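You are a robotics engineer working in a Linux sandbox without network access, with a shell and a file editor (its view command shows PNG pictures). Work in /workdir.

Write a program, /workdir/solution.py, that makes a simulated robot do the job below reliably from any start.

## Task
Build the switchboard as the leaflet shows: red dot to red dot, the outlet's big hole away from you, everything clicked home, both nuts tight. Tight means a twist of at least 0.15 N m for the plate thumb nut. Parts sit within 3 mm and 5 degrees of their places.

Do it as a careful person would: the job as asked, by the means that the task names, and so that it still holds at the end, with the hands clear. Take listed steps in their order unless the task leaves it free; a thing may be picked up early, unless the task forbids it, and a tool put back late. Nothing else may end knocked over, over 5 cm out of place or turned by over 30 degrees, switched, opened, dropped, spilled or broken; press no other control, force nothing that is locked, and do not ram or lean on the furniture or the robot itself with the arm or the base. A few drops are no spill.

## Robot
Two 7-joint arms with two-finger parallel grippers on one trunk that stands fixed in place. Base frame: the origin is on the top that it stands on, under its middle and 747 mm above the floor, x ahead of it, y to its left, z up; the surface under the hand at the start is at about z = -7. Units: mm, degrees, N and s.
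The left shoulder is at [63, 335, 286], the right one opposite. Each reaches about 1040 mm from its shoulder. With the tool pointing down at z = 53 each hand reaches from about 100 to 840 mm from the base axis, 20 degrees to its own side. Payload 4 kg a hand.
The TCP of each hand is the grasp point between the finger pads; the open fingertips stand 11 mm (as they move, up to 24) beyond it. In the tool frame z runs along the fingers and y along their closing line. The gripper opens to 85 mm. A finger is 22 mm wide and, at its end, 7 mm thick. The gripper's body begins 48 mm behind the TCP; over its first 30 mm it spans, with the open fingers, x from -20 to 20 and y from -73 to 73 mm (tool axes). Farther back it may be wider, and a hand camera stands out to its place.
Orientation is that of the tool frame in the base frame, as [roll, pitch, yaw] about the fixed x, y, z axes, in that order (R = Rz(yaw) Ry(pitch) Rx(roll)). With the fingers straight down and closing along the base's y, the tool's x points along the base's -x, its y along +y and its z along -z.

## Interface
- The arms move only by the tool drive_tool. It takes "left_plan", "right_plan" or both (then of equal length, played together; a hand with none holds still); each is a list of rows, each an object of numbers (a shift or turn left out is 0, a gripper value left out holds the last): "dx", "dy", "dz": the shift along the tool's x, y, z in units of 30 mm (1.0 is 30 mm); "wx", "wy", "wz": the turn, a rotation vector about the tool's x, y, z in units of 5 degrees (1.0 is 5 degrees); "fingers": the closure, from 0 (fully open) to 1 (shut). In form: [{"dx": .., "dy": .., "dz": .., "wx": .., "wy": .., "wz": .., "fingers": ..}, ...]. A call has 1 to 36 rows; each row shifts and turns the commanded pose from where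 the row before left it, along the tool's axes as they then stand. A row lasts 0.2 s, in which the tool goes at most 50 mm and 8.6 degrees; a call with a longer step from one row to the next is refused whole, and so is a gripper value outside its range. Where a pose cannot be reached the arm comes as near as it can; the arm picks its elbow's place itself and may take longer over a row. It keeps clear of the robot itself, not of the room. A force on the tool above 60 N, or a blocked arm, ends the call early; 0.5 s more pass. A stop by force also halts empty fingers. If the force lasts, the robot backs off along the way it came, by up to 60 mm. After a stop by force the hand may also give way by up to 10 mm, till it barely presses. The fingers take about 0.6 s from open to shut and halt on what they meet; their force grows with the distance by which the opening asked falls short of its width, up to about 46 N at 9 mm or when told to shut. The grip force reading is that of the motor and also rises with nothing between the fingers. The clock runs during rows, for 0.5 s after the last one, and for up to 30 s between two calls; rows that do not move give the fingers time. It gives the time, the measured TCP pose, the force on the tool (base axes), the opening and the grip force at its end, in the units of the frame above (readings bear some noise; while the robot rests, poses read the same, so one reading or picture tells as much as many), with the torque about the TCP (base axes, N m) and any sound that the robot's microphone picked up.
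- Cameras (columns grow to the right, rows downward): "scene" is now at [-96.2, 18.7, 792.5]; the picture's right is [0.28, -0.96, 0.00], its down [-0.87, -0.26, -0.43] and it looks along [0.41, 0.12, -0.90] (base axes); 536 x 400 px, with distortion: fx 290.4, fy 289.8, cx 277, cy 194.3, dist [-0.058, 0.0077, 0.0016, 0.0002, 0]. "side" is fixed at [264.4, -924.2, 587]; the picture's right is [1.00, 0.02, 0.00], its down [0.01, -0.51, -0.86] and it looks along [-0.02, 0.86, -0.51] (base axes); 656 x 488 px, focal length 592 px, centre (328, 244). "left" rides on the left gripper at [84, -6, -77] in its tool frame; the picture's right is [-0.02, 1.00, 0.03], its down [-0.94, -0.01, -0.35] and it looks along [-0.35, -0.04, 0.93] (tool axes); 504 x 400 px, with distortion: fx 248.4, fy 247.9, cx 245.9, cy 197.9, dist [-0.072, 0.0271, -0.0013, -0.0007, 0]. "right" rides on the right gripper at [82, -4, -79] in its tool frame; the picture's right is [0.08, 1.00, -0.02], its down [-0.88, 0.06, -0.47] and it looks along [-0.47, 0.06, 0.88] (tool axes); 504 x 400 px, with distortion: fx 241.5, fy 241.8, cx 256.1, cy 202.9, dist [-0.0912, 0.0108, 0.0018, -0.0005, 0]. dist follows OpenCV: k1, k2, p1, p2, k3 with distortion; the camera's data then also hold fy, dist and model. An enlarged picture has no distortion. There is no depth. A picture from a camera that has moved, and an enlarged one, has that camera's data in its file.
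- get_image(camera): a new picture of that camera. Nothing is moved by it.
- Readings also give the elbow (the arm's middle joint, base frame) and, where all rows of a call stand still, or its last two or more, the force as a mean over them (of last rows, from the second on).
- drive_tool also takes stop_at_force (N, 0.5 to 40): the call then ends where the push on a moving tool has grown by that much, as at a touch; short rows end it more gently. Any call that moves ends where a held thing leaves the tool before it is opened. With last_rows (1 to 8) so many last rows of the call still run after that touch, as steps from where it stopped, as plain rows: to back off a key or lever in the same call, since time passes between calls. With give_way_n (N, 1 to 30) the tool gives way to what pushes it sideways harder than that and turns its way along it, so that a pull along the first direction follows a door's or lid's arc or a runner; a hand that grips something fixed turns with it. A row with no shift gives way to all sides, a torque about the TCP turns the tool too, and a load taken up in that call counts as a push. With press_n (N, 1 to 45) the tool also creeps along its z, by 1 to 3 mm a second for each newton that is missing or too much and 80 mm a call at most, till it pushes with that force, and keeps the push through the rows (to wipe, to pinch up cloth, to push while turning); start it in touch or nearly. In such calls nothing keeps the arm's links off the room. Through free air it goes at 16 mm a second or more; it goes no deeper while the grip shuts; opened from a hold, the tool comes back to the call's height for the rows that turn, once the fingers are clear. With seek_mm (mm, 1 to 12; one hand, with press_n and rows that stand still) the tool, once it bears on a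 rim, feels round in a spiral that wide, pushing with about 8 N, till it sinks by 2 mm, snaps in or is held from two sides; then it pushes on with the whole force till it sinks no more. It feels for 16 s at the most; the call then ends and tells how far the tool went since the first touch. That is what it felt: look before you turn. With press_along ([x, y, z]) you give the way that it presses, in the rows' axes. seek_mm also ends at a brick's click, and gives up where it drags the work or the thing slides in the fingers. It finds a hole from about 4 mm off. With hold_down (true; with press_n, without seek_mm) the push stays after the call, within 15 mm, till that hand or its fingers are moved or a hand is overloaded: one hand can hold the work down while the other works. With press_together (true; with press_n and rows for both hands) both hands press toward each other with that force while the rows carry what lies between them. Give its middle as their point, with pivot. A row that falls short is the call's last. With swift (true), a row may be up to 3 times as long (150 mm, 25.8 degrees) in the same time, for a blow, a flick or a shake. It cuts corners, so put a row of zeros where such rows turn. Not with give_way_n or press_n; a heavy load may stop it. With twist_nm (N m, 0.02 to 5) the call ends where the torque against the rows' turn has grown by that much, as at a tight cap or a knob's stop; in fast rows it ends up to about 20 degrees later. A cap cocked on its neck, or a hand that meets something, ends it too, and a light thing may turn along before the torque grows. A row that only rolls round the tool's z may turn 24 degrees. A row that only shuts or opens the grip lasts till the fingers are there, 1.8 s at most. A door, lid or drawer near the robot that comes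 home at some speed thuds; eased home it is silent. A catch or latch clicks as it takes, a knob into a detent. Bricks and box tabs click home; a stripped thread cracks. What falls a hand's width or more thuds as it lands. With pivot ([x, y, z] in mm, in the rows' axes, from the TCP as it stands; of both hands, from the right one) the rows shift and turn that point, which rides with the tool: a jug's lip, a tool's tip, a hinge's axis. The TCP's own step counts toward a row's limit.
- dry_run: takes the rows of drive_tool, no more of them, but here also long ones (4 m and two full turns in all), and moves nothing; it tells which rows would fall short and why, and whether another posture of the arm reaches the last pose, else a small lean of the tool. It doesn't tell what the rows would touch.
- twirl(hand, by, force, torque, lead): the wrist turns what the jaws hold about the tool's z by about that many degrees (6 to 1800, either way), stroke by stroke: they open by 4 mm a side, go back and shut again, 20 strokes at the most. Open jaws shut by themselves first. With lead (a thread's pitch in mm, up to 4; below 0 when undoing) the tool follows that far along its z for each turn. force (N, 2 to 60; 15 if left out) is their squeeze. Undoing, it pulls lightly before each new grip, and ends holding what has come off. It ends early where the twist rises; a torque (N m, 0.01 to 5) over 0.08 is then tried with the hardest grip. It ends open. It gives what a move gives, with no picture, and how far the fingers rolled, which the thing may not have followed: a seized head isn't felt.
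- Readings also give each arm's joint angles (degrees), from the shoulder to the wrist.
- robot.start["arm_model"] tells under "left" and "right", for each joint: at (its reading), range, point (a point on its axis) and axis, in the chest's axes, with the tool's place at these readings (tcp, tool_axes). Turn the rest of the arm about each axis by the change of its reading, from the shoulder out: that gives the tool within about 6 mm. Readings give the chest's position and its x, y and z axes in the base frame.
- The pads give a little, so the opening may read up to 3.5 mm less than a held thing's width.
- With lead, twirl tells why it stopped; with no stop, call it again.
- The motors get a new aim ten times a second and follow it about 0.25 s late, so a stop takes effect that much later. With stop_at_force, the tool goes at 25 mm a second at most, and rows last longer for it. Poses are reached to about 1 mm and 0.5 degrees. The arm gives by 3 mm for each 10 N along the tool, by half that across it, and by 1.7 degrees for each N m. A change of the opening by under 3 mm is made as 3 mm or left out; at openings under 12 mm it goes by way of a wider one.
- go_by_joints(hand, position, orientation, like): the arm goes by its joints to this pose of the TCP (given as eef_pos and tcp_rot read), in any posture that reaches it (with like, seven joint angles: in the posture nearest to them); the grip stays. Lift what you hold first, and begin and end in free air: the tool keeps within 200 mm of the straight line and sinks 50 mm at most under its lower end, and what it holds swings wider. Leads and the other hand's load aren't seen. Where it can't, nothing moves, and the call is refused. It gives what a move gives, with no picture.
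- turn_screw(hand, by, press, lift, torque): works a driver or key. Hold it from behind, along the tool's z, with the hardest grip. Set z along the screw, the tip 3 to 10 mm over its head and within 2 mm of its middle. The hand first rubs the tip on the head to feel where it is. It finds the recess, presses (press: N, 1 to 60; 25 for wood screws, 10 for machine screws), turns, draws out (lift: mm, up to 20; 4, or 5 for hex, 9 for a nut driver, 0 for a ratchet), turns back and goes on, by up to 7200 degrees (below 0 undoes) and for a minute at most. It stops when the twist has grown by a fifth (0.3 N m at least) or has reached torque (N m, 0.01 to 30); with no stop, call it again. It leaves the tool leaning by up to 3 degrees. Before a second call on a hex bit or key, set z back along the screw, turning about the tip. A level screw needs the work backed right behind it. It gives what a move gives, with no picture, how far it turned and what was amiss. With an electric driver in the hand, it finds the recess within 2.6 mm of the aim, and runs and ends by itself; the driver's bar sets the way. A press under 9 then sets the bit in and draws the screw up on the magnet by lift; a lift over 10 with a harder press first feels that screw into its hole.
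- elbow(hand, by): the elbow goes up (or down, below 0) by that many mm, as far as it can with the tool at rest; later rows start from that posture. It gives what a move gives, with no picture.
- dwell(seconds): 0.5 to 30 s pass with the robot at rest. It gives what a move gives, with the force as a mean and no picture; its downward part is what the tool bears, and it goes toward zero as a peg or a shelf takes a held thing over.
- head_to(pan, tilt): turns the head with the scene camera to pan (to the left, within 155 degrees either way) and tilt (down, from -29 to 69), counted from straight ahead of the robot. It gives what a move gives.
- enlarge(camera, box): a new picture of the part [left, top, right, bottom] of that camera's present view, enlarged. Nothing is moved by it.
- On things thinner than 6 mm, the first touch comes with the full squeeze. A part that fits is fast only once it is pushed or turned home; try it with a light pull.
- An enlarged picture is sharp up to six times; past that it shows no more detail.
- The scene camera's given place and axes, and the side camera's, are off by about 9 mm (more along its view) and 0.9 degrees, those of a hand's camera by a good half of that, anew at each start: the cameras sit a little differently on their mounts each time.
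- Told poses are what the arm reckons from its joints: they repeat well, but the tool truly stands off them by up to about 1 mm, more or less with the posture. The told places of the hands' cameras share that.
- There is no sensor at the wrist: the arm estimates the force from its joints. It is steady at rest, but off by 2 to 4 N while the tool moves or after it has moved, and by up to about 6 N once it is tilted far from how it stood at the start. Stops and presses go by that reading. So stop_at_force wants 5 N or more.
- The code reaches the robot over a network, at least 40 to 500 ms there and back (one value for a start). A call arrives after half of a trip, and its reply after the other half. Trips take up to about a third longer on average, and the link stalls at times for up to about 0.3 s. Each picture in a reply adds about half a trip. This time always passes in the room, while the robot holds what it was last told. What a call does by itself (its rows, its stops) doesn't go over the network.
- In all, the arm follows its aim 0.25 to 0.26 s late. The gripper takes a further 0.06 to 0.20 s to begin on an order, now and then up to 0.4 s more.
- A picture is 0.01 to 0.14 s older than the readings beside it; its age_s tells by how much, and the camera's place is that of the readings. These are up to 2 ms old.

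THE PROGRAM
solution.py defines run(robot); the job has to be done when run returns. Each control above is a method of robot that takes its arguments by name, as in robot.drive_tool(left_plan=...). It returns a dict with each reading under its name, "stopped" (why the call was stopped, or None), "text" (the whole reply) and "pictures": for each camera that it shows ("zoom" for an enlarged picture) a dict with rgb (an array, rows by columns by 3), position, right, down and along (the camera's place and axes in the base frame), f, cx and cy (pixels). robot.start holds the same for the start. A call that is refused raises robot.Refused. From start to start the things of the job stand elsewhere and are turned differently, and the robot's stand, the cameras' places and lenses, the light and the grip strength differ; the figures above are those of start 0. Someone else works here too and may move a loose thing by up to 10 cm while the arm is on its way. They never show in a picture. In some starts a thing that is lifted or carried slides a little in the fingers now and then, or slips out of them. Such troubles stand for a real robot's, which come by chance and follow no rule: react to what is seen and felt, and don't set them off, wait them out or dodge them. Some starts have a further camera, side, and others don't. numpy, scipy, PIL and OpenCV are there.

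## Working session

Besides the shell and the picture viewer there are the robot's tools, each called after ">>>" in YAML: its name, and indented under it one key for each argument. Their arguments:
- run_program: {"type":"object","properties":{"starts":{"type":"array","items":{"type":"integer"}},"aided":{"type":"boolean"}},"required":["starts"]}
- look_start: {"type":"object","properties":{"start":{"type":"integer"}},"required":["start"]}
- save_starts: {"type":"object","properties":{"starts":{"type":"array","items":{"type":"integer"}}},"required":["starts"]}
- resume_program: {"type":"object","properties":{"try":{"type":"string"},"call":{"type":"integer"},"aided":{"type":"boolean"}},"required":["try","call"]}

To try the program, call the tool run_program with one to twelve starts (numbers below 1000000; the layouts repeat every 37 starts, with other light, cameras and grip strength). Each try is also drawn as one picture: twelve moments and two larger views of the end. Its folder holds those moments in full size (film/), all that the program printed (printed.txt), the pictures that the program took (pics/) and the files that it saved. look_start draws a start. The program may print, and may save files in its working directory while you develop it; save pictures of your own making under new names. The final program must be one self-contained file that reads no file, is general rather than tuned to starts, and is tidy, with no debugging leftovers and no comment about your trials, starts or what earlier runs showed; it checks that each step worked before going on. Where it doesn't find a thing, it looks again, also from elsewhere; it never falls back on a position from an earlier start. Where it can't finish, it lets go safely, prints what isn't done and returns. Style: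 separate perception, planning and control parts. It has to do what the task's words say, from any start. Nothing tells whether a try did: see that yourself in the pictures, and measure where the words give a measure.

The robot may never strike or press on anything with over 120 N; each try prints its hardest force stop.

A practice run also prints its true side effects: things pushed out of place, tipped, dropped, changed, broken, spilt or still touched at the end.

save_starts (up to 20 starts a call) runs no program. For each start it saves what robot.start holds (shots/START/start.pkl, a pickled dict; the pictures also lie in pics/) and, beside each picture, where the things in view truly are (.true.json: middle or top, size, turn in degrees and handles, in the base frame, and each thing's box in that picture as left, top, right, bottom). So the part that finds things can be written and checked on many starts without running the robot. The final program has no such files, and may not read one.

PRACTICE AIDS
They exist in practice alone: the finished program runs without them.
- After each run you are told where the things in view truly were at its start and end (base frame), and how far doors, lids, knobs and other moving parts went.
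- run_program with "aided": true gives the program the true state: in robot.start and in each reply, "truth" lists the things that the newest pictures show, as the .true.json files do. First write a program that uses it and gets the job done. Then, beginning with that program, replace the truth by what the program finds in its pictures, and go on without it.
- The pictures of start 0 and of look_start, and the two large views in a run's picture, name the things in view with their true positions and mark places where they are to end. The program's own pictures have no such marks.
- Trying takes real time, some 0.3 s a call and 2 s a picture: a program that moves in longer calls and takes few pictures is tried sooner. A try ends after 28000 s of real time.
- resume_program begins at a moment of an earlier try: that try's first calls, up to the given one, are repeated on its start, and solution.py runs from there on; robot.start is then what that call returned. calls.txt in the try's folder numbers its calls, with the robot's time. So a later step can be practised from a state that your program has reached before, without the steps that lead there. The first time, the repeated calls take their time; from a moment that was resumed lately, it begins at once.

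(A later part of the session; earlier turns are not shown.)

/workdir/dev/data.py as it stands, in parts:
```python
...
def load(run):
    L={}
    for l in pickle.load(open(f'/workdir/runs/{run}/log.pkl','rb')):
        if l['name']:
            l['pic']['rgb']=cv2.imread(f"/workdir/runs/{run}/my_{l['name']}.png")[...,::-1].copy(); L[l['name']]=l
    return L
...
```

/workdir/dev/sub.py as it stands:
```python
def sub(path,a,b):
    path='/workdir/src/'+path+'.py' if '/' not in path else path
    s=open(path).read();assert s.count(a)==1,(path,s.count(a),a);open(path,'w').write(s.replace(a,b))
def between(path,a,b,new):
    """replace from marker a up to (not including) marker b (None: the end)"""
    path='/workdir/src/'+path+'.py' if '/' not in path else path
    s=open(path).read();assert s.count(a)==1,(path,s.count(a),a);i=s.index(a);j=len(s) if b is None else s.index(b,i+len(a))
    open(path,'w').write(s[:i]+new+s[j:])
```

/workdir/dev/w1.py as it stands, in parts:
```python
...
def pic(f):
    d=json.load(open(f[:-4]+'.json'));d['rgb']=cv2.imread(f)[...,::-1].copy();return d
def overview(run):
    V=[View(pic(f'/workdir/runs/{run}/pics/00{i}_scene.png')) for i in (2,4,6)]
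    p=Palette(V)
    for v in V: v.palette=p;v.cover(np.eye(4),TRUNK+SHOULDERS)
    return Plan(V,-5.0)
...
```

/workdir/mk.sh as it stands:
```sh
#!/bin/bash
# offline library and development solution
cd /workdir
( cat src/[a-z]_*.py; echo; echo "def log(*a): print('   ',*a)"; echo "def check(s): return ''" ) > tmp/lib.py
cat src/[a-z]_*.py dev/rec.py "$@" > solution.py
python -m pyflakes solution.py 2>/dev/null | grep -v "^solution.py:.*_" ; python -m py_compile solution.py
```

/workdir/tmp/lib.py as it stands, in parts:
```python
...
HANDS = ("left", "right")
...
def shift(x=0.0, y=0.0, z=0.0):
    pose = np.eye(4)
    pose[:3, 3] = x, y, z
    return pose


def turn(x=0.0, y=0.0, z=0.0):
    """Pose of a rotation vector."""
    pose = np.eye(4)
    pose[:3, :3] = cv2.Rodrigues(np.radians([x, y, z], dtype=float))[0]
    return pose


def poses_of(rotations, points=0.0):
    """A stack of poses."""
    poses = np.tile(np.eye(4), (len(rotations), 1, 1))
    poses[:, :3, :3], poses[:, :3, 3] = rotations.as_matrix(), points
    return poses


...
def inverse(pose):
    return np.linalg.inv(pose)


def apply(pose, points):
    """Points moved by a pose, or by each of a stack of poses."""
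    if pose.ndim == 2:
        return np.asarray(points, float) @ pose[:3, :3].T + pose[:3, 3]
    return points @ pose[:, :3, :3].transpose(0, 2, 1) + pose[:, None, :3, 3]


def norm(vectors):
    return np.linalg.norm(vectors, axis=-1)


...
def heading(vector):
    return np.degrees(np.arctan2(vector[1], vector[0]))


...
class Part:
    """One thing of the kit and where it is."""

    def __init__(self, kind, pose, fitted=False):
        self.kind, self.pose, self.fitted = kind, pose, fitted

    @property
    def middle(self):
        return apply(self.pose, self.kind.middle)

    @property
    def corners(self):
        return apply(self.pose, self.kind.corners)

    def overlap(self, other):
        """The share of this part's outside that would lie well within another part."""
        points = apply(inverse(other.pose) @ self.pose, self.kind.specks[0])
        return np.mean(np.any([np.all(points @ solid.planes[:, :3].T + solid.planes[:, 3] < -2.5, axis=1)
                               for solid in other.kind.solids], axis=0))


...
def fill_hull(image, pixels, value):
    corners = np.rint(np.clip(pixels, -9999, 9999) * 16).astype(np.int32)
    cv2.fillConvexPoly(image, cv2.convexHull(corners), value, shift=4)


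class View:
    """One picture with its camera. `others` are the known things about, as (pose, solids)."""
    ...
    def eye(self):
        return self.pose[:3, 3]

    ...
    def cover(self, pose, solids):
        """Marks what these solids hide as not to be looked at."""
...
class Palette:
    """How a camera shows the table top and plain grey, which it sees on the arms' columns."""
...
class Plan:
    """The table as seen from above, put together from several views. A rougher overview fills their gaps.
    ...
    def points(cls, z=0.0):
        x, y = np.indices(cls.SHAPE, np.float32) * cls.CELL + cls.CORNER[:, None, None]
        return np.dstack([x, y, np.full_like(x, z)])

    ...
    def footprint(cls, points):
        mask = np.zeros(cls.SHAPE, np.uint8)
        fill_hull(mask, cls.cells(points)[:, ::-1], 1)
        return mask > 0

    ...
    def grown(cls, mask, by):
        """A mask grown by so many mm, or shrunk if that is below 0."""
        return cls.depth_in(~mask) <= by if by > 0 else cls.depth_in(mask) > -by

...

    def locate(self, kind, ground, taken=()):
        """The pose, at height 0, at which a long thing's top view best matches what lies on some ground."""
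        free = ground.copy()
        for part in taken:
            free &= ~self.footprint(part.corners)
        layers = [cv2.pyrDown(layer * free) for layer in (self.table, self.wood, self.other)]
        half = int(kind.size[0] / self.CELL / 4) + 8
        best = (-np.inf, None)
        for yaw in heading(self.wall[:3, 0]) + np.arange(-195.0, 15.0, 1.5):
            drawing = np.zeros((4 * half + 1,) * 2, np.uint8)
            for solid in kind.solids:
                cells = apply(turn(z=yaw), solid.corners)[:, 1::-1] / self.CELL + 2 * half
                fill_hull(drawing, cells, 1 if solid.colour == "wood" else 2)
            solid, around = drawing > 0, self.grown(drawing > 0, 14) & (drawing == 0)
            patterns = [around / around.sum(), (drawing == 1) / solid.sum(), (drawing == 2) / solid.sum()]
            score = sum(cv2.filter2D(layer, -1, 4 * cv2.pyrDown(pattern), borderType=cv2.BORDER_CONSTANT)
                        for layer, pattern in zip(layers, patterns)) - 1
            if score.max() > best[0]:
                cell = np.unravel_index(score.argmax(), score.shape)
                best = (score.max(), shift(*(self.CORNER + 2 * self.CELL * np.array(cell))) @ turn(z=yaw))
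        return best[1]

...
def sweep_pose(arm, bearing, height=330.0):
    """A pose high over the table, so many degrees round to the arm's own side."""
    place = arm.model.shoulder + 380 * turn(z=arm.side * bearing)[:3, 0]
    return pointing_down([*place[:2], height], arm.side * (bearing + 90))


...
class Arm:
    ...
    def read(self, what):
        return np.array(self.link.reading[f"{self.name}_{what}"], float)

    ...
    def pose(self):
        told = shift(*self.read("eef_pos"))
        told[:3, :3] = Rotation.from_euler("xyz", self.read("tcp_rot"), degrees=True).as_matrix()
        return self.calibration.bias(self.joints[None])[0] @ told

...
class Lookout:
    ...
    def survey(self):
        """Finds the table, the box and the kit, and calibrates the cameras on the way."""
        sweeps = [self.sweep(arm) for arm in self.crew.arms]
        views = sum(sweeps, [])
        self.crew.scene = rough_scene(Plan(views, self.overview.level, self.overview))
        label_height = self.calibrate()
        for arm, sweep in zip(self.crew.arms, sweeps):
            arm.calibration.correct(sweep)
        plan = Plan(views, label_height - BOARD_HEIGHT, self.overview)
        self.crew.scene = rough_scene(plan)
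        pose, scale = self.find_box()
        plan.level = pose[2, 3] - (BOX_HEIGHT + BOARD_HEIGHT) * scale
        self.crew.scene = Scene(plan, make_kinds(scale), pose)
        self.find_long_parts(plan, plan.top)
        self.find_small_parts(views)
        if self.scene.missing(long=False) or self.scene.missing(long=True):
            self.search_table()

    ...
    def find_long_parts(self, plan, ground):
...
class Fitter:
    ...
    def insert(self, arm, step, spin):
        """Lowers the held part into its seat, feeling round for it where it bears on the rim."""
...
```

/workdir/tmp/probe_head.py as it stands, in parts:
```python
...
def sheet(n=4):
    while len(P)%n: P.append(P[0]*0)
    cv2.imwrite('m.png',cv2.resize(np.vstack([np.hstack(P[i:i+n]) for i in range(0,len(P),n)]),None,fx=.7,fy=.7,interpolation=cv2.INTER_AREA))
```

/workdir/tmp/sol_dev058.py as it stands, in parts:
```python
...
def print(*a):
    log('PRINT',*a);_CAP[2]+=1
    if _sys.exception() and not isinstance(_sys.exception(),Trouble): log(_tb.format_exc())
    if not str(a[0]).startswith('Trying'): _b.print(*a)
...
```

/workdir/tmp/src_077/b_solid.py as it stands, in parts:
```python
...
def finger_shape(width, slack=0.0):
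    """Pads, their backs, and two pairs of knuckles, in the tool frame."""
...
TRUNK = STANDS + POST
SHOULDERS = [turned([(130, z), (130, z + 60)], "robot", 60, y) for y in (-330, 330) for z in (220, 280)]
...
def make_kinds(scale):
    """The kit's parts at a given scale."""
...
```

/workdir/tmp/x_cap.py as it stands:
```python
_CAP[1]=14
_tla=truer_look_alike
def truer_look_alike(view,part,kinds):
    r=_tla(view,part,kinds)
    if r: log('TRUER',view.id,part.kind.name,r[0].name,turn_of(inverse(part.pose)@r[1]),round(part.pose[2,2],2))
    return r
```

```bash
cd /workdir && ls runs | tr '\n' ' ' | tail -c 2500; echo; grep -n "lens" src/p_arm.py | head; sed -n '/^def box_shape/,/^$/p' src/b_solid.py; grep -n "def " src/b_solid.py; df -h /workdir | tail -1
```

```text
001_start0 003_start0 004_start0 005_start0 005_start5 005_start6 006_start0 007_start0 008_start0 009_start0 010_start0 011_start0 012_start0 013_start0 014_start0 015_start0 015_start1 015_start12 015_start14 015_start16 015_start4 015_start5 015_start7 016_start0 017_start0 017_start14 017_start2 017_start3 017_start4 017_start6 017_start8 017_start9 018_start2 018_start9 019_start2 020_start2 020_start3 020_start8 020_start9 021_start0 022_start2 022_start3 022_start8 022_start9 023_start0 023_start1 023_start3 023_start4 023_start5 023_start6 024_start3 025_start10 025_start11 025_start12 025_start13 025_start5 025_start7 026_start13 027_start13 028_start7 029_start7 030_start7 031_start7 032_start7 033_start14 033_start15 033_start16 033_start17 033_start18 033_start19 034_start37 034_start38 034_start39 034_start40 034_start41 034_start42 034_start53 034_start55 035_start43 035_start44 035_start45 035_start46 035_start47 035_start48 036_start43 037_start43 038_start48 039_start48 040_start49 040_start50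 040_start51 040_start52 040_start54 040_start56 041_start51 042_start74 042_start75 042_start76 042_start77 042_start78 042_start79 043_start74 043_start76 043_start79 043_start80 043_start81 043_start82 044_start83 044_start84 044_start85 044_start86 044_start87 044_start88 044_start89 044_start90 045_start84 046_start84 047_start84 048_start111 048_start76 048_start81 048_start91 048_start92 048_start93 049_start112 049_start114 050_start20 050_start21 050_start22 050_start23 050_start24 050_start25 050_start26 050_start27 050_start28 050_start29 052_start21 052_start23 053_start21 054_start21 055_start21 056_start21 057_start21 058_start57 058_start59 058_start60 058_start61 058_start62 058_start97 059_start61 060_start61 061_start61 062_start61 063_start61 064_start61 065_start61 066_start61 067_start61 068_start61 069_start100 069_start58 069_start63 069_start64 069_start65 069_start66 069_start98 069_start99 070_start1001 070_start134 070_start2004 070_start30 070_start3008 070_start31 070_start32 070_start33 070_start34 070_start35 070_start36 070_start4012 071_start34 071_start35 073_start35 074_start35 075_start35 076_start34 077_start127 077_start171 077_start183 077_start200 077_start301 077_start402 077_start503 077_start604 077_start705 077_start71 077_start73 077_start806 
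46:        self.lens = View(link.call("get_image", camera=name)["pictures"][name])
47:        self.lens.pose = inverse(self.pose) @ self.lens.told
76:        size = self.lens.size
79:            local = apply(self.lens.pose @ inverse(self.pose @ self.lens.pose @ self.calibration.mount), point)
80:            half = half * np.clip(span * self.lens.focal[0] / self.lens.depth(local) / size[1], 1 / 6, 1)
81:            middle = np.clip(self.lens.project(local), half, size - half)
10:    def __init__(self, corners, colour, fillet=0.0, creases=()):
16:    def planes(self):
19:    def hit(self, eye, rays):
27:    def moved(self, pose):
30:    def scaled(self, scale):
34:def block(x, y, z, colour, fillet=0.0, sharp=False):
41:def turned(profile, colour, x=0.0, y=0.0):
47:def spot(diameter, x, y, z, colour):
51:def skin(solids, spacing):
63:def tip_reach(width):
69:def finger_shape(width, slack=0.0):
80:def hand_points(width):
89:def trunk_shape():
99:def frame_shape(outer, window, z, colour):
137:    def __init__(self, name, scale, solids, grip, lowest, entry, turns, rails=()):
150:    def skin(self):
154:    def specks(self):
174:    def __init__(self, kind, pose, fitted=False):
178:    def middle(self):
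182:    def corners(self):
185:    def overlap(self, other):
192:def make_kinds(scale):
196:    def add(name, *shape):
199:    def module(name, units, face, turns):
204:    def rocker(colour):
207:    def rails(x, inner, outer):
/dev/vda        252G   17G   65G  21% /
```

```bash
cd /workdir && export OMP_NUM_THREADS=1 && sed -n 192,260p src/b_solid.py && cat > dev/b1.py <<'E'
from w1 import *
import os
def sweeps(run):
    """the first sweep views of an unaided run"""
    fs=sorted(glob.glob(f'/workdir/runs/{run}/pics/0[0-9][0-9]_zoom.png'))
    P=[pic(f) for f in fs]; P=list(itertools.takewhile(lambda p:abs(p['position'][2]-409)<8 and p['f']<260,P))
    out=[[],[]];f0=P[0]
    for p in P: out[int((p['f'],p['cx'])!=(f0['f'],f0['cx']))].append(View(p))
    sf=f"/workdir/shots/{run.split('start')[1]}/start.pkl"
    for h,sd,V in zip(HANDS,(1,-1),out):
        a=types.SimpleNamespace(side=sd,model=types.SimpleNamespace(shoulder=np.array([63,335*sd,286.])))
        T=np.array([sweep_pose(a,b) for b in np.arange(-70,130,0.1)])
        for v in V:
            tool=T[np.argmin(norm(apply(T,[[83,-5,-78]])[:,0]-v.eye))]
            if os.path.exists(sf):
                st=pickle.load(open(sf,'rb'));t0=shift(*st[h+'_eef_pos'])@poses_of(Rotation.from_euler('xyz',[st[h+'_tcp_rot']],degrees=True))[0]
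                tool=v.told@inverse(inverse(t0)@View(st['pictures'][h]).told)
            v.cover(tool,finger_shape(85,3.0))
        pal=Palette(V)
        for v in V: v.palette=pal;v.cover(np.eye(4),TRUNK+SHOULDERS)
    return out
if __name__=='__main__':
  os.makedirs('/workdir/tmp/plans',exist_ok=True)
  for run in sys.argv[1:]:
    O=overview(run);S=sweeps(run)
    P=Plan(S[0]+S[1],O.level,O);k=make_kinds(1.04)['box'];ims=[]
    print(run,[len(s) for s in S],*[(b[:2,3],round(heading(b[:3,0]))) for Q in (O,P) for b in [Q.locate(k,Q.top)]],flush=True)
    pickle.dump([{n:(x.astype(np.float16) if getattr(x,'dtype',0)==np.float32 and x.ndim==2 else x) for n,x in vars(Q).items()} for Q in (O,P)],open(f'/workdir/tmp/plans/{run}.pkl','wb'))
E
cd dev && (python b1.py $(cd ../runs; ls -d 077_* 069_start5* 069_start6[34]) > ../tmp/b1a.txt 2>&1 & python b1.py $(cd ../runs; ls -d 070_* 069_start6[56] 069_start9* 069_start100) > ../tmp/b1b.txt 2>&1; wait); cat ../tmp/b1a.txt ../tmp/b1b.txt
```

```text
def make_kinds(scale):
    """The kit's parts at a given scale."""
    kinds = {}

    def add(name, *shape):
        kinds[name] = Kind(name, scale, *shape)

    def module(name, units, face, turns):
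        head = block(units * PITCH - 0.6, 40.3, (0, HEAD), "white", 0.8)
        body = block(units * PITCH - 4.5, 34.1, (-16.1, 0), "dark", 0.8)
        add(name, [body, head, *face], head, 3, 16.1, turns)

    def rocker(colour):
        return Solid([(x, y, HEAD + z) for x in (-8.8, 8.8) for y, z in ((-11.2, 0), (16.4, 0), (15.9, 4.4))], colour)

    def rails(x, inner, outer):
        return [block(x, (side * inner, side * outer), (0, SHEET), "") for side in (-0.5, 0.5)]

    holder = frame_shape((18.7, 34.9), (12.8, 29), (HEAD, 19.15), "dark")
    module("fuse", 1, [*holder, block(12.8, 29, (HEAD, HEAD + 0.2), "pocket")], (0, 180))
    module("indicator", 1, [block(16, 24, (HEAD - 1, 17.1), "red", 0.8)], (0, 180))
    module("outlet", 2, [spot(7, 0, 9.1, HEAD, "dark"), *(spot(5.2, x, -7, HEAD, "dark") for x in (-9.6, 9.6))], (0,))
    module("switch", 1, [rocker("white")], (0,))
    module("bell push", 1, [rocker("blue")], (0,))
    module("regulator", 2, [turned([(6, HEAD), (6, 22.6), (4, 24.6)], "steel")], (0, 180))

    holes = [spot(7.4, x, 0, SHEET, "hole") for x in (-STUD_X, STUD_X)]
    bars = [block((k * PITCH - 1.7, k * PITCH + 1.7), 35, (0, SHEET), "grey", sharp=True)
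            for k in (-5, -4, -2, -1, 0, 1, 2, 3, 4)]
    grid = frame_shape((369, 56.4), (281.2, 35), (0, SHEET), "grey") + bars
    add("grid", [*grid, *holes, spot(8.8, -DOT_X["grid"], 0, SHEET, "red")],
        block(369, 56.4, (0, SHEET), ""), 1.5, 23.5, (0,), rails((-3.4 * PITCH, -2.6 * PITCH), 35, 56.4))
    plate = frame_shape((369, 60.5), (285, 41.9), (0, SHEET), "wood")
    add("plate", plate + holes, block(369, 60.5, (0, SHEET), ""), 1.5, 19.5, (0, 180), rails(200, 41.9, 60.5))

    head = block(14.8, 30.8, (0, 9.7), "green", 1.2)
    carrier = [block(12, 28.2, (-12.1, 0), "green", 0.6), head]
    add("carrier", carrier, head, -1, 5.1, (0, 180))
    cap = [turned([(26.8, 0), (26.8, 11.8)], "glossy"), turned([(24.7, 11.8), (24.7, 15.4), (23.2, 16.3)], "glossy"),
           spot(8, 0, 0, 0, "hole")]
    add("cap", cap, block(26.7, 26.7, (0, 12), ""), 2.5, 10.5, None)
    nut = [turned([(20.6, 4.3), (22.8, 5.4), (22.8, 14.9), (20.2, 16)], "mirror"), spot(20.3, 0, 0, 16.1, "steel"),
           turned([(17.8, 0.1), (17.8, 4.3)], "mirror"), spot(17.9, 0, 0, 0.1, "steel"),
           spot(6.9, 0, 0, 0, "hole"), spot(6.55, 0, 0, 16.2, "hole")]
    add("nut", nut, block(22.2, 22.2, (4, 16), ""), 6.5, 11, None)

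    floor = -BOX_HEIGHT
    board = block(413.2, 124.9, (floor - BOARD_HEIGHT, floor), "wood", sharp=True)
    box = [board, block(294.6, 47, (floor, floor + 2), "cream"), spot(8.8, -DOT_X["box"], 0, floor, "red"),
           block(12 * PITCH, (-58.5, -34.5), (floor, floor + 0.1), "print"),
           *frame_shape((369, 60.5), (294.6, 47), (floor, 0), "cream"),
           *(turned([(5.8, 0), (5.8, 22), (4, 23.5)], "brass", x) for x in (-STUD_X, STUD_X))]
    add("box", box, board, 0, 0, (0,))
    return kinds
069_start58 [9, 9] (array([272., 106.]), -90) (array([288.,  74.]), -91)
069_start63 [9, 9] (array([324., 202.]), -95) (array([336., 202.]), -96)
069_start64 [9, 9] (array([308.,  98.]), -84) (array([300.,  90.]), -86)
077_start127 [9, 9] (array([ 300., -158.]), -90) (array([ 300., -170.]), -88)
077_start171 [5, 9] (array([ 312., -146.]), -37) (array([ 300., -130.]), -39)
077_start183 [9, 5] (array([700., 422.]), -126) (array([384., 230.]), -130)
077_start200 [9, 9] (array([300.,  22.]), -91) (array([284.,  42.]), -91)
077_start301 [9, 9] (array([328., -74.]), -87) (array([316., -58.]), -88)
077_start402 [9, 9] (array([440., 118.]), -90) (array([264., 326.]), -88)
077_start503 [9, 9] (array([280., -26.]), -96) (array([276., -14.]), -96)
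077_start604 [9, 9] (array([ 288., -222.]), -90) (array([ 284., -242.]), -91)
077_start705 [9, 9] (array([296., 270.]), -96) (array([296., 266.]), -96)
077_start71 [9, 9] (array([ 452., -110.]), -90) (array([424., -98.]), -88)
077_start73 [9, 9] (array([ 272., -274.]), -85) (array([ 288., -258.]), -85)
077_start806 [9, 9] (array([296., 126.]), -83) (array([280., 126.]), -83)
069_start100 [9, 9] (array([332., 190.]), -98) (array([336., 194.]), -96)
069_start65 [9, 9] (array([292.,  38.]), -87) (array([276.,  46.]), -87)
069_start66 [9, 9] (array([292., 126.]), -83) (array([284., 110.]), -83)
069_start98 [9, 9] (array([304., 226.]), -96) (array([324., 222.]), -96)
069_start99 [9, 9] (array([316.,  30.]), -90) (array([308.,  30.]), -90)
070_start1001 [9, 9] (array([280., 254.]), -96) (array([300., 266.]), -96)
070_start134 [5, 9] (array([ 300., -138.]), -40) (array([ 292., -130.]), -38)
070_start2004 [9, 9] (array([444., 234.]), -87) (array([300.,  18.]), -92)
070_start30 [9, 9] (array([296.,  58.]), -92) (array([292.,  42.]), -92)
070_start3008 [9, 9] (array([260., -34.]), -96) (array([252., -38.]), -96)
070_start31 [9, 9] (array([288.,  70.]), -87) (array([296.,  78.]), -85)
070_start32 [9, 9] (array([424., 138.]), -90) (array([264., 326.]), -88)
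070_start33 [9, 9] (array([288.,  78.]), -85) (array([296., 110.]), -85)
070_start34 [9, 9] (array([ 432., -110.]), -90) (array([ 260., -318.]), -92)
Traceback (most recent call last):
  File "/workdir/dev/b1.py", line 25, in <module>
    O=overview(run);S=sweeps(run)
                      ~~~~~~^^^^^
  File "/workdir/dev/b1.py", line 7, in sweeps
    out=[[],[]];f0=P[0]
                   ~^^^
IndexError: list index out of range
```

```bash
cd /workdir && export OMP_NUM_THREADS=1 && (cd dev && python b1.py 070_start36 070_start4012 2>&1 | tail -3) && cat > dev/b2.py <<'E'
from data import *
import glob
def plans(f):
    out=[]
    for d in pickle.load(open(f,'rb')):
        Q=Plan.__new__(Plan);vars(Q).update({n:(x.astype(np.float32) if getattr(x,'dtype',0)==np.float16 else x) for n,x in d.items()});out.append(Q)
    return out
def terms(Q,kind,step=3.0):
    """score maps: table around, wood/other on wood, wood/other on rest"""
    layers=[cv2.pyrDown(l*Q.top) for l in (Q.table,Q.wood,Q.other)];half=int(kind.size[0]/Q.CELL/4)+8
    for yaw in heading(Q.wall[:3,0])+np.arange(-120.,-59,step):
        dr=np.zeros((4*half+1,)*2,np.uint8)
        for s in kind.solids: fill_hull(dr,apply(turn(z=yaw),s.corners)[:,1::-1]/Q.CELL+2*half,1 if s.colour=='wood' else 2)
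        solid,around=dr>0,Q.grown(dr>0,14)&(dr==0)
        f=lambda l,p:cv2.filter2D(layers[l],-1,4*cv2.pyrDown(p),borderType=cv2.BORDER_CONSTANT)
        a,w,o=around/around.sum(),(dr==1)/solid.sum(),(dr==2)/solid.sum()
        yield yaw,np.array([f(0,a),f(1,w),f(2,w),f(1,o),f(2,o)])
VAR={'old':[1,1,0,0,1],'A':[1,1,0,1,1],'B':[.5,1,0,.5,1],'C':[.5,1.5,0,.5,1],'D':[.5,1,.3,.7,1],'E':[.35,1,0,.5,1]}
if __name__=='__main__':
    k=make_kinds(1.04)['box'];print(list(VAR));R=[]
    for f in sorted(glob.glob('/workdir/tmp/plans/*.pkl')):
        row=[];truth=None
        for Q in plans(f)[::-1]:
            best=np.full((len(VAR),340,575),-9.)
            for yaw,T in terms(Q,k): best=np.maximum(best,np.einsum('vk,kij->vij',np.array(list(VAR.values())),T))
            pts=Plan.points()[::2,::2,:2]
            if truth is None: truth=pts[np.unravel_index(best[3].argmax(),best[3].shape)]
            near=norm(pts-truth)<70
            row.append([b[near].max()-b[~near].max() for b in best])
        R.append(row);print(f[19:-4].ljust(14),truth,np.array(row[0]),np.array(row[1]),flush=True)
    print(np.min(R,axis=0))
E
cd dev && timeout 560 python b2.py
```

```text
070_start36 [9, 9] (array([ 456., -494.]), -86) (array([ 284., -258.]), -86)
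070_start4012 [9, 9] (array([ 296., -170.]), -89) (array([ 296., -174.]), -88)
['old', 'A', 'B', 'C', 'D', 'E']
069_start100   [336. 194.] [0.19 0.16 0.16 0.22 0.15 0.16] [0.13 0.19 0.16 0.21 0.16 0.16]
069_start58    [288.  74.] [0.18 0.18 0.14 0.15 0.14 0.12] [0.17 0.17 0.12 0.13 0.12 0.11]
069_start63    [336. 202.] [0.2  0.17 0.17 0.24 0.15 0.17] [0.09 0.16 0.16 0.21 0.15 0.16]
069_start64    [300.  90.] [0.16 0.16 0.13 0.15 0.12 0.12] [0.15 0.15 0.14 0.16 0.14 0.13]
069_start65    [276.  46.] [0.26 0.27 0.2  0.24 0.19 0.18] [0.14 0.25 0.19 0.22 0.19 0.17]
069_start66    [284. 106.] [0.21 0.21 0.16 0.18 0.15 0.14] [0.18 0.17 0.13 0.14 0.12 0.11]
069_start98    [324. 222.] [0.27 0.26 0.22 0.27 0.21 0.21] [0.1  0.19 0.16 0.2  0.16 0.15]
069_start99    [308.  30.] [0.23 0.22 0.18 0.2  0.19 0.16] [ 0.04 -0.05  0.14  0.16  0.14  0.12]
070_start1001  [300. 266.] [0.27 0.25 0.22 0.28 0.21 0.21] [0.21 0.2  0.15 0.18 0.16 0.14]
070_start134   [ 292. -130.] [0.28 0.28 0.2  0.23 0.2  0.18] [0.25 0.26 0.19 0.21 0.19 0.16]
070_start2004  [300.  22.] [0.12 0.1  0.14 0.19 0.13 0.14] [-0.13 -0.09  0.11  0.16  0.1   0.12]
070_start30    [292.  54.] [0.14 0.16 0.11 0.12 0.1  0.09] [0.14 0.18 0.12 0.13 0.12 0.1 ]
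070_start3008  [252. -38.] [0.23 0.22 0.19 0.24 0.18 0.18] [0.08 0.21 0.18 0.23 0.18 0.17]
070_start31    [296.  78.] [0.27 0.25 0.21 0.25 0.2  0.19] [0.17 0.17 0.2  0.23 0.2  0.17]
070_start32    [264. 326.] [0.24 0.24 0.19 0.23 0.18 0.18] [-0.07  0.01  0.03  0.05  0.03  0.04]
070_start33    [296. 110.] [0.2  0.21 0.15 0.18 0.15 0.14] [0.19 0.2  0.14 0.15 0.13 0.12]
070_start34    [ 256. -318.] [0.15 0.13 0.15 0.19 0.15 0.15] [-0.2  -0.15  0.02  0.04  0.01  0.04]
070_start36    [ 284. -258.] [0.21 0.17 0.18 0.24 0.17 0.18] [-0.05 -0.11  0.14  0.18  0.12  0.13]
070_start4012  [ 296. -178.] [0.23 0.23 0.16 0.18 0.15 0.14] [0.19 0.23 0.18 0.2  0.18 0.15]
077_start127   [ 300. -170.] [0.2  0.23 0.15 0.18 0.15 0.14] [0.04 0.2  0.12 0.12 0.12 0.1 ]
077_start171   [ 300. -130.] [0.29 0.28 0.21 0.25 0.21 0.19] [0.17 0.18 0.14 0.17 0.14 0.13]
077_start183   [384. 230.] [0.19 0.17 0.17 0.22 0.16 0.17] [-0.06  0.13  0.12  0.16  0.11  0.12]
077_start200   [284.  42.] [0.22 0.25 0.17 0.2  0.16 0.15] [0.07 0.22 0.15 0.18 0.15 0.13]
077_start301   [316. -58.] [0.27 0.27 0.22 0.27 0.21 0.2 ] [0.09 0.04 0.16 0.2  0.16 0.15]
077_start402   [264. 326.] [0.21 0.23 0.17 0.21 0.17 0.16] [-0.18  0.06  0.05  0.06  0.05  0.05]
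077_start503   [276. -14.] [0.16 0.19 0.11 0.13 0.11 0.1 ] [0.06 0.2  0.14 0.16 0.14 0.12]
077_start604   [ 280. -246.] [0.22 0.26 0.17 0.19 0.17 0.14] [0.12 0.22 0.16 0.17 0.16 0.13]
077_start705   [296. 266.] [0.28 0.27 0.21 0.25 0.21 0.19] [0.14 0.16 0.18 0.22 0.19 0.17]
077_start71    [ 264. -330.] [-0.02  0.09  0.11  0.16  0.1   0.12] [-0.38 -0.15 -0.02  0.05  0.    0.04]
077_start73    [ 288. -258.] [0.2  0.16 0.19 0.24 0.17 0.19] [0.02 0.03 0.14 0.17 0.14 0.13]
077_start806   [280. 126.] [0.24 0.25 0.17 0.19 0.16 0.15] [0.21 0.22 0.16 0.18 0.16 0.15]
[[-0.02  0.09  0.11  0.12  0.1   0.09]
 [-0.38 -0.15 -0.02  0.04  0.    0.04]]
```

```bash
cd /workdir && export OMP_NUM_THREADS=1 && cat > dev/b3.py <<'E'
from b2 import *
VAR={'old':[1,1,0,0,1],'C':[.5,1.5,0,.5,1],'F':[.5,1.5,0,0,1],'G':[.5,2,0,.5,1],'H':[.7,2,0,.5,1]}
K=make_kinds(1.04);print(list(VAR));R=[];pts=Plan.points()[::2,::2,:2];W=np.array(list(VAR.values()))
def marg(Q,k,ref,span=(-120,-59)):
    best=np.full((len(VAR),340,575),-9.);Y=np.zeros_like(best)
    for yaw,T in terms(Q,k):
        s=np.einsum('vk,kij->vij',W,T);Y[s>best]=yaw;best=np.maximum(best,s)
    c=[np.unravel_index(b.argmax(),b.shape) for b in best];pose=shift(*pts[c[ref]])@turn(z=Y[ref][c[ref]])
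    loc=np.abs((pts-pts[c[ref]])@pose[:2,:2]);near=(loc[...,0]<200)&(loc[...,1]<k.size[1]*0.6)
    return pose,[b[near].max()-b[~near].max() for b in best],[norm(pts[x]-pts[c[ref]]) for x in c]
fs=sorted(glob.glob('/workdir/tmp/plans/*.pkl'))[int(sys.argv[1])::2]
for f in fs:
    O,P=plans(f)
    _,m0,_=marg(O,K['box'],1);b,m1,d1=marg(P,K['box'],1)
    P.top=P.top&~Plan.footprint(apply(b,K['box'].corners))
    g,m2,d2=marg(P,K['grid'],0)
    P.top=P.top&~Plan.footprint(apply(g,K['grid'].corners))
    p,m3,d3=marg(P,K['plate'],0)
    R.append([m0,m1,m2,m3,-np.array(d1),-np.array(d2),-np.array(d3)])
print(np.min(R,axis=0));print(np.mean(R,axis=0))
E
cd dev && (timeout 570 python b3.py 0 > ../tmp/b3a.txt 2>&1 & timeout 570 python b3.py 1 > ../tmp/b3b.txt 2>&1; wait); cat ../tmp/b3a.txt ../tmp/b3b.txt
```

```text
['old', 'C', 'F', 'G', 'H']
[[  -0.36    0.04   -0.01    0.05    0.02]
 [  -0.02    0.37    0.34    0.45    0.42]
 [   0.13   -0.07   -0.05   -0.07    0.01]
 [   0.04    0.18    0.18    0.26    0.24]
 [-281.82   -0.     -5.66   -5.66   -4.  ]
 [  -0.   -369.13 -312.95 -369.13   -4.  ]
 [  -0.    -16.49  -16.49  -16.49  -16.49]]
[[  0.04   0.28   0.22   0.35   0.35]
 [  0.29   0.46   0.44   0.54   0.55]
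 [  0.23   0.07   0.09   0.07   0.15]
 [  0.22   0.45   0.45   0.61   0.6 ]
 [-18.72   0.    -0.6   -0.6   -0.25]
 [  0.   -23.32 -19.56 -23.32  -0.25]
 [  0.    -1.78  -1.78  -1.78  -1.78]]
['old', 'C', 'F', 'G', 'H']
[[  -0.06    0.16    0.05    0.18    0.17]
 [   0.2     0.33    0.28    0.39    0.4 ]
 [   0.04   -0.15   -0.13   -0.15   -0.08]
 [   0.      0.17    0.17    0.26    0.22]
 [ -12.     -0.    -20.4   -20.4   -16.  ]
 [  -0.   -458.96 -458.34 -458.96 -380.06]
 [  -0.    -12.65  -12.65  -12.65   -5.66]]
[[   0.13    0.26    0.22    0.3     0.31]
 [   0.33    0.42    0.41    0.49    0.5 ]
 [   0.2     0.03    0.05    0.03    0.11]
 [   0.17    0.4     0.39    0.54    0.52]
 [  -1.07    0.     -2.96   -2.96   -1.07]
 [   0.   -123.07 -139.17 -123.07  -50.5 ]
 [   0.     -2.77   -2.51   -3.31   -1.66]]
```

```bash
cd /workdir && export OMP_NUM_THREADS=1 && python - <<'E'
s=open('dev/b3.py').read()
s=s.replace("VAR={'old':[1,1,0,0,1],'C':[.5,1.5,0,.5,1],'F':[.5,1.5,0,0,1],'G':[.5,2,0,.5,1],'H':[.7,2,0,.5,1]}","VAR={'old':[1,1,0,0,1],'I':[1,3,0,0,1],'J':[1,3,0,.5,1],'K':[1.5,4,0,.5,1],'L':[1.5,4,0,1,1],'M':[1.3,3,0,.7,1]}")
s=s.replace("    R.append(","    print(f[19:-4],np.array(m0),np.array(m2),flush=True) if min(m2[0],m0[1]+0.05)<0.15 else 0\n    R.append(")
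open('dev/b3.py','w').write(s)
E
cd dev && (timeout 570 python b3.py 0 > ../tmp/b3a.txt 2>&1 & timeout 570 python b3.py 1 > ../tmp/b3b.txt 2>&1; wait); cat ../tmp/b3a.txt ../tmp/b3b.txt
```

```text
['old', 'I', 'J', 'K', 'L', 'M']
070_start34 [-0.16  0.02  0.    0.02  0.02 -0.03] [ 0.27  0.27  0.27  0.09 -0.    0.17]
070_start4012 [0.19 0.47 0.52 0.62 0.58 0.49] [ 0.13  0.13  0.09  0.01 -0.15 -0.03]
077_start71 [-0.36  0.07  0.1   0.06  0.08  0.04] [ 0.17  0.17  0.19 -0.    0.01  0.09]
[[  -0.36    0.02    0.      0.02    0.02   -0.03]
 [  -0.02    0.49    0.5     0.54    0.54    0.45]
 [   0.13    0.13    0.09   -0.     -0.22   -0.03]
 [   0.04    0.36    0.36    0.47    0.47    0.33]
 [-281.82   -0.     -4.     -4.     -4.     -5.66]
 [  -0.     -0.     -4.   -651.42 -508.77 -404.18]
 [  -0.    -16.49  -16.49  -16.49  -16.49  -16.49]]
[[   0.04    0.42    0.44    0.51    0.5     0.41]
 [   0.29    0.69    0.7     0.85    0.86    0.71]
 [   0.23    0.23    0.24    0.1    -0.02    0.14]
 [   0.22    0.9     0.9     1.19    1.2     0.89]
 [ -19.38    0.     -0.25   -0.5    -1.     -1.6 ]
 [   0.      0.     -0.25  -41.21 -271.97  -25.76]
 [   0.     -1.78   -1.78   -1.78   -1.78   -1.53]]
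['old', 'I', 'J', 'K', 'L', 'M']
069_start58 [0.28 0.39 0.4  0.45 0.42 0.4 ] [ 0.13  0.13  0.05 -0.04 -0.25 -0.08]
069_start66 [0.21 0.28 0.25 0.24 0.18 0.22] [ 0.14  0.14  0.15  0.06 -0.04  0.1 ]
070_start30 [0.15 0.3  0.41 0.52 0.62 0.48] [ 0.13  0.13  0.12  0.1  -0.03  0.1 ]
077_start127 [0.04 0.43 0.51 0.63 0.69 0.54] [ 0.04  0.04  0.02 -0.06 -0.25 -0.12]
077_start503 [0.06 0.46 0.49 0.57 0.59 0.49] [ 0.11  0.11  0.02 -0.06 -0.28 -0.12]
[[  -0.06    0.17    0.12    0.02   -0.09    0.  ]
 [   0.2     0.46    0.46    0.52    0.44    0.43]
 [   0.04    0.04    0.02   -0.06   -0.28   -0.12]
 [   0.      0.34    0.34    0.42    0.42    0.29]
 [ -20.4    -0.    -20.4   -28.28  -24.    -20.4 ]
 [  -0.     -0.     -4.   -701.64 -637.04 -548.23]
 [  -0.    -12.65  -12.65   -5.66  -16.49  -16.49]]
[[   0.13    0.38    0.36    0.38    0.35    0.32]
 [   0.33    0.62    0.63    0.76    0.75    0.64]
 [   0.21    0.21    0.2     0.09   -0.05    0.11]
 [   0.17    0.79    0.79    1.04    1.04    0.77]
 [  -4.94    0.     -2.27   -4.42   -4.14   -3.87]
 [   0.      0.     -0.27 -108.65 -258.71  -99.49]
 [   0.     -2.51   -2.51   -1.66   -2.5    -2.5 ]]
```

```bash
cd /workdir && export OMP_NUM_THREADS=1 && cat > dev/b4.py <<'E'
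from b2 import *
ims=[]
for run in sys.argv[1:]:
    Q=plans(f'/workdir/tmp/plans/{run}.pkl')[1]
    im=(np.dstack([Q.table,Q.other,Q.wood]).clip(0,1)*255).astype(np.uint8);im[~Q.top]//=2
    ims.append(im[::-1,::-1][100:600,150:1000])
sheet(ims,2)
E
cd dev && python b4.py 077_start127 077_start503 069_start66 070_start30
```

```text
(no output)
```

View /workdir/tmp/m.png

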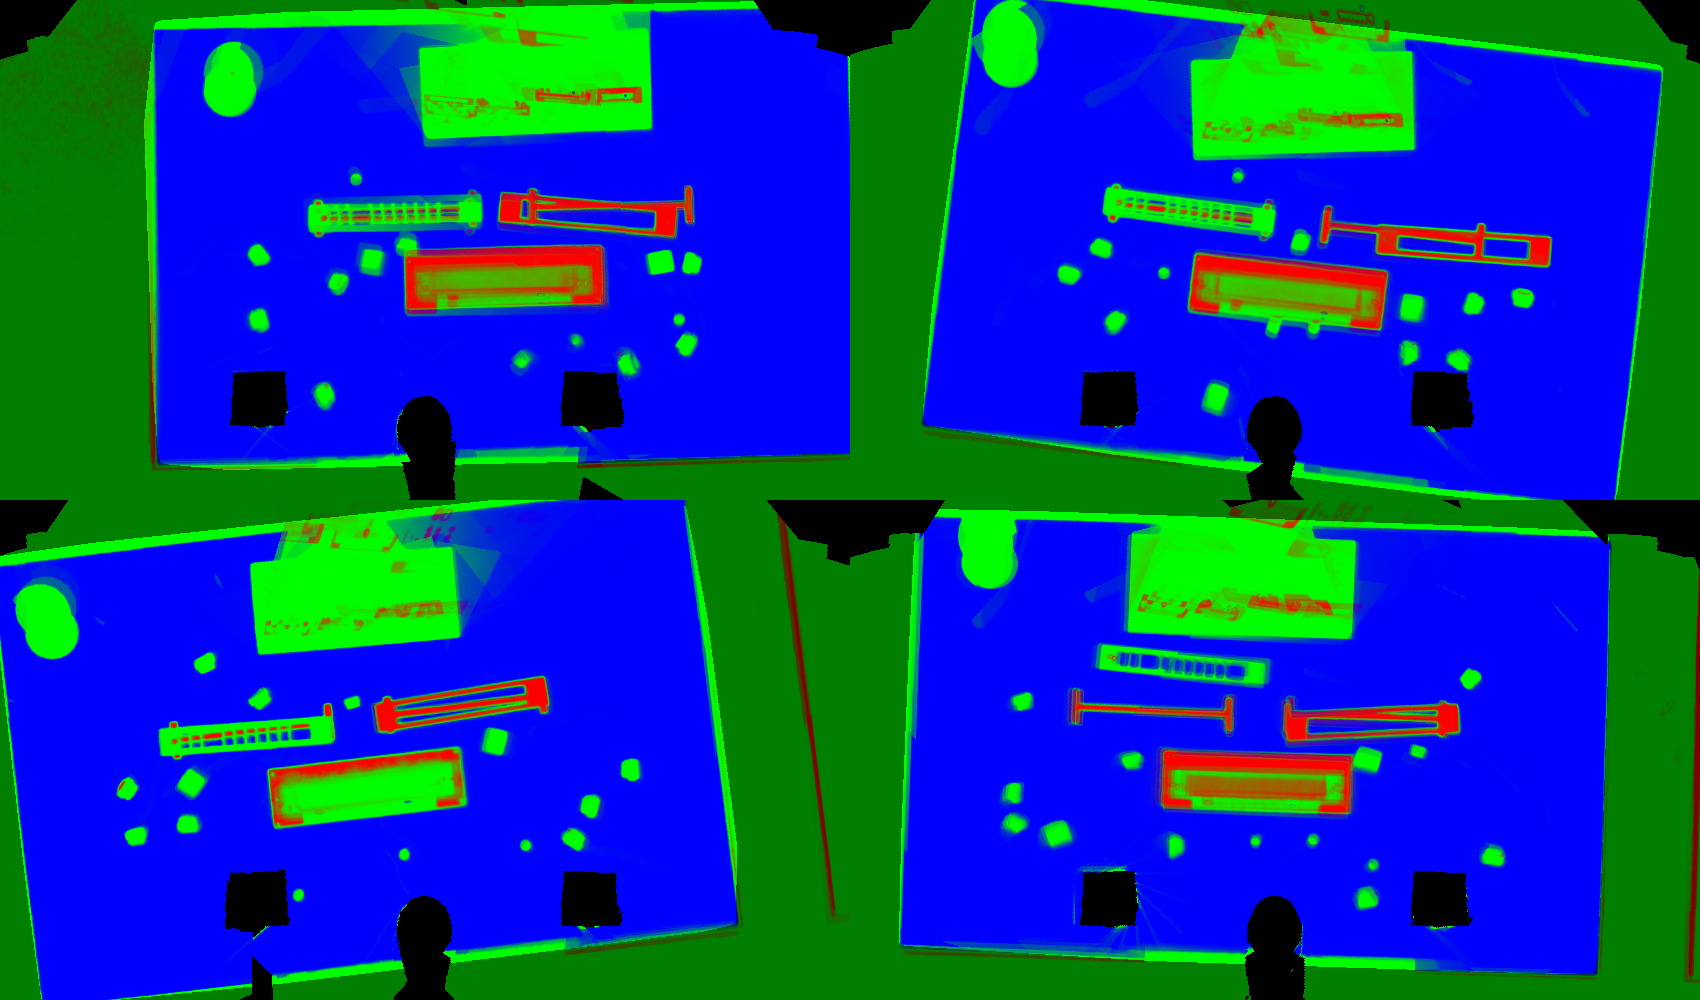

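```bash
cd /workdir && export OMP_NUM_THREADS=1 && python - <<'E'
import sys; sys.path.insert(0,'dev')
from sub import sub
sub('f_survey','''        """The pose, at height 0, at which a long thing's top view best matches what lies on some ground."""
''','''        """The pose, at height 0, at which a long thing's top view best matches what lies on some ground.

        Wood counts most, as few things look like it.
        """
''')
sub('f_survey','(self.table, self.wood, self.other)]','(self.table, 3 * self.wood, self.other)]')
sub('f_survey','''                        for layer, pattern in zip(layers, patterns)) - 1
''','''                        for layer, pattern in zip(layers, patterns))
''')
sub('f_survey','''    def locate(self, kind''','''    @property
    def open_top(self):
        """The table's top, less what wide things like the leaflet cover."""
        return self.top & ~self.grown(self.grown(self.top & (self.table < 0.2), -50), 50)

    def locate(self, kind''')
sub('q_look','self.find_long_parts(plan, plan.top)','self.find_long_parts(plan, plan.open_top)')
s=open('dev/b3.py').read()
import re
s=re.sub(r"VAR=\{.*\}","VAR={'I':[1,3,0,0,1],'I2':[1,3,0,0,1]}",s)
s=s.replace("P.top=P.top&~Plan.footprint(apply(b,","P.top=P.open_top&~Plan.footprint(apply(b,")
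s=s.replace("print(f[19:-4],np.array(m0),np.array(m2),flush=True) if min(m2[0],m0[1]+0.05)<0.15 else 0","print(f[19:-4],np.array([m0[0],m1[0],m2[0],m3[0]]),g[:2,3],p[:2,3],flush=True)")
open('dev/b3.py','w').write(s)
E
./mk.sh tmp/x_cap.py; cd dev && (timeout 570 python b3.py 0 > ../tmp/b3a.txt 2>&1 & timeout 570 python b3.py 1 > ../tmp/b3b.txt 2>&1; wait); cat ../tmp/b3a.txt ../tmp/b3b.txt | grep start | sort
```

```text
069_start100 [0.58 0.69 0.32 1.19] [508. 390.] [464. -34.]
069_start58 [0.39 0.56 0.14 0.64] [432. 258.] [ 424. -262.]
069_start63 [0.56 0.74 0.36 1.15] [504. 398.] [460. -26.]
069_start64 [0.27 0.46 0.22 0.42] [444. 294.] [ 444. -114.]
069_start65 [0.52 0.75 0.27 0.83] [424. 314.] [416. -90.]
069_start66 [0.28 0.6  0.2  0.59] [388. 362.] [448. -66.]
069_start98 [0.5  0.82 0.25 1.07] [464.  10.] [552. 418.]
069_start99 [0.17 0.49 0.33 0.85] [468. 230.] [ 432. -162.]
070_start1001 [0.59 0.8  0.25 1.06] [420. -22.] [448. 486.]
070_start134 [0.66 0.69 0.25 1.05] [208. 102.] [ 600. -186.]
070_start2004 [0.32 0.65 0.26 0.88] [448. 226.] [ 436. -206.]
070_start30 [0.3  0.46 0.18 0.34] [528. 190.] [ 412. -194.]
070_start3008 [0.56 0.79 0.29 0.97] [420. 162.] [ 376. -242.]
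070_start31 [0.3  0.64 0.26 1.19] [408. 306.] [ 432. -118.]
070_start32 [0.22 0.74 0.2  0.7 ] [440. 154.] [384. 542.]
070_start33 [0.49 0.63 0.2  0.53] [552. 458.] [456. -90.]
070_start34 [0.02 0.59 0.27 1.04] [ 400. -102.] [ 384. -530.]
070_start36 [0.24 0.73 0.3  1.21] [ 428. -466.] [428. -38.]
070_start4012 [0.47 0.65 0.17 0.36] [432.  62.] [ 420. -338.]
077_start127 [0.43 0.51 0.05 0.51] [432.  66.] [ 428. -338.]
077_start171 [0.63 0.75 0.21 1.28] [212. 102.] [ 608. -190.]
077_start183 [0.48 0.72 0.29 1.  ] [684. 398.] [ 312. -126.]
077_start200 [0.49 0.63 0.24 0.61] [ 408. -178.] [444. 246.]
077_start301 [0.4  0.76 0.24 1.09] [448. 158.] [ 472. -250.]
077_start402 [0.27 0.68 0.24 0.85] [440. 158.] [380. 550.]
077_start503 [0.46 0.53 0.11 0.46] [436. 178.] [ 368. -366.]
077_start604 [0.43 0.61 0.21 0.69] [432.  42.] [ 436. -434.]
077_start705 [0.42 0.71 0.26 0.81] [416. -18.] [440. 482.]
077_start71 [0.07 0.49 0.17 1.06] [ 404. -102.] [ 388. -538.]
077_start73 [0.36 0.74 0.33 1.17] [ 432. -462.] [428. -34.]
077_start806 [0.47 0.66 0.2  0.64] [384. 362.] [452. -82.]
```

```bash
cd /workdir && cat runs/077_start200/printed.txt; awk '{ $1="";$2="";$3=""; print}' runs/077_start200/calls.txt | sort | uniq -c | sort -rn | head -20
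```

```text
Trying again: the grid slipped in the right hand.
Trying again: the indicator slipped in the left hand.
Trying again: the nut slipped in the left hand.
The switchboard is built.
    640    drive_tool
    190    enlarge
    188    dry_run
     30    go_by_joints
     22    elbow
     10    twirl
      5    get_image
      3    head_to
```

```bash
cd /workdir && export OMP_NUM_THREADS=1 && cat > dev/b5.py <<'E'
from b2 import *
K=make_kinds(1.04);pts=Plan.points()[::2,::2,:2]
for run in sys.argv[1:]:
    P=plans(f'/workdir/tmp/plans/{run}.pkl')[1]
    b=P.locate(K['box'],P.top);P.top=P.open_top&~Plan.footprint(apply(b,K['box'].corners))
    best=np.full((340,575),-9.);A=np.zeros((5,340,575))
    for yaw,T in terms(P,K['grid'],1.5):
        s=T[0]+T[4];m=s>best;A[:,m]=T[:,m];best=np.maximum(best,s)
    for i in range(4):
        c=np.unravel_index(best.argmax(),best.shape);print(run,pts[c],round(best[c],2),A[(slice(None),*c)])
        d=np.abs(pts-pts[c]);best[(d[...,0]<40)&(d[...,1]<200)]=-9
E
cd dev; python b5.py 077_start127 077_start503 069_start58 077_start71
```

```text
077_start127 [432.  66.] 1.18 [0.58 0.   0.   0.03 0.61]
077_start127 [ 384. -634.] 1.13 [0.95 0.   0.   0.   0.18]
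077_start127 [ 160. -358.] 1.13 [0.94 0.   0.   0.   0.2 ]
077_start127 [ 292. -638.] 1.13 [0.95 0.   0.   0.   0.18]
077_start503 [436. 178.] 1.26 [0.59 0.   0.   0.02 0.66]
077_start503 [ 236. -442.] 1.14 [0.91 0.   0.   0.   0.22]
077_start503 [460. 378.] 1.13 [0.81 0.   0.   0.02 0.33]
077_start503 [ 196. -438.] 1.13 [0.96 0.   0.   0.   0.17]
069_start58 [432. 258.] 1.28 [0.58 0.   0.   0.02 0.69]
069_start58 [472. 382.] 1.19 [0.73 0.   0.   0.02 0.46]
069_start58 [184. 274.] 1.14 [0.96 0.   0.   0.   0.18]
069_start58 [104.  54.] 1.13 [ 0.9   0.    0.   -0.    0.23]
077_start71 [ 404. -102.] 1.35 [0.53 0.   0.   0.05 0.82]
077_start71 [  52. -586.] 1.18 [0.9  0.   0.   0.   0.28]
077_start71 [ 148. -710.] 1.16 [0.97 0.   0.   0.   0.18]
077_start71 [ -12. -582.] 1.15 [0.98 0.   0.   0.   0.17]
```

```bash
cd /workdir && export OMP_NUM_THREADS=1 && python - <<'E'
import re
s=open('dev/b3.py').read()
s=re.sub(r"VAR=\{.*\}","VAR={'I':[1,3,0,0,1],'a':[1,4,0,0,1.3],'b':[1,4.5,0,0,1.5],'c':[1,6,0,0,1.5],'d':[1,6,0,0,2],'e':[1,7,0,0,2.5]}",s)
s=re.sub(r"    print\(f\[19.*\n","",s)
open('dev/b3.py','w').write(s)
E
cd dev && (timeout 570 python b3.py 0 > ../tmp/b3a.txt 2>&1 & timeout 570 python b3.py 1 > ../tmp/b3b.txt 2>&1; wait); cat ../tmp/b3a.txt ../tmp/b3b.txt
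```

```text
['I', 'a', 'b', 'c', 'd', 'e']
[[-0.02  0.03  0.06  0.11  0.14  0.21]
 [ 0.49  0.69  0.8   0.97  1.1   1.29]
 [ 0.17  0.26  0.32  0.32  0.45  0.52]
 [ 0.36  0.52  0.6   0.84  0.84  1.  ]
 [-4.   -0.   -0.   -4.   -4.   -4.  ]
 [-0.   -0.   -0.   -0.   -0.   -0.  ]
 [-0.   -0.   -0.   -0.   -0.   -4.  ]]
[[ 0.42  0.57  0.64  0.76  0.83  0.95]
 [ 0.69  0.9   1.01  1.22  1.33  1.58]
 [ 0.24  0.38  0.47  0.47  0.63  0.78]
 [ 0.9   1.21  1.37  1.84  1.84  2.15]
 [-0.5   0.    0.   -0.75 -1.   -1.  ]
 [ 0.    0.    0.    0.    0.    0.  ]
 [ 0.    0.    0.    0.    0.   -0.25]]
['I', 'a', 'b', 'c', 'd', 'e']
[[  0.17   0.29   0.34   0.22   0.4    0.42]
 [  0.46   0.58   0.65   0.73   0.84   0.99]
 [  0.05   0.16   0.19   0.19   0.19   0.19]
 [  0.33   0.5    0.59   0.84   0.84   1.01]
 [ -8.94  -0.    -4.   -24.   -24.   -24.  ]
 [ -0.    -0.    -0.    -0.    -5.66  -5.66]
 [ -0.    -0.    -8.   -12.   -12.   -12.  ]]
[[ 0.38  0.5   0.56  0.62  0.69  0.78]
 [ 0.62  0.8   0.9   1.06  1.18  1.41]
 [ 0.22  0.35  0.42  0.42  0.58  0.73]
 [ 0.79  1.08  1.22  1.65  1.65  1.94]
 [-0.86  0.   -0.27 -2.78 -4.   -4.  ]
 [ 0.    0.    0.    0.   -0.38 -0.38]
 [ 0.    0.   -0.8  -1.07 -1.07 -1.07]]
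```

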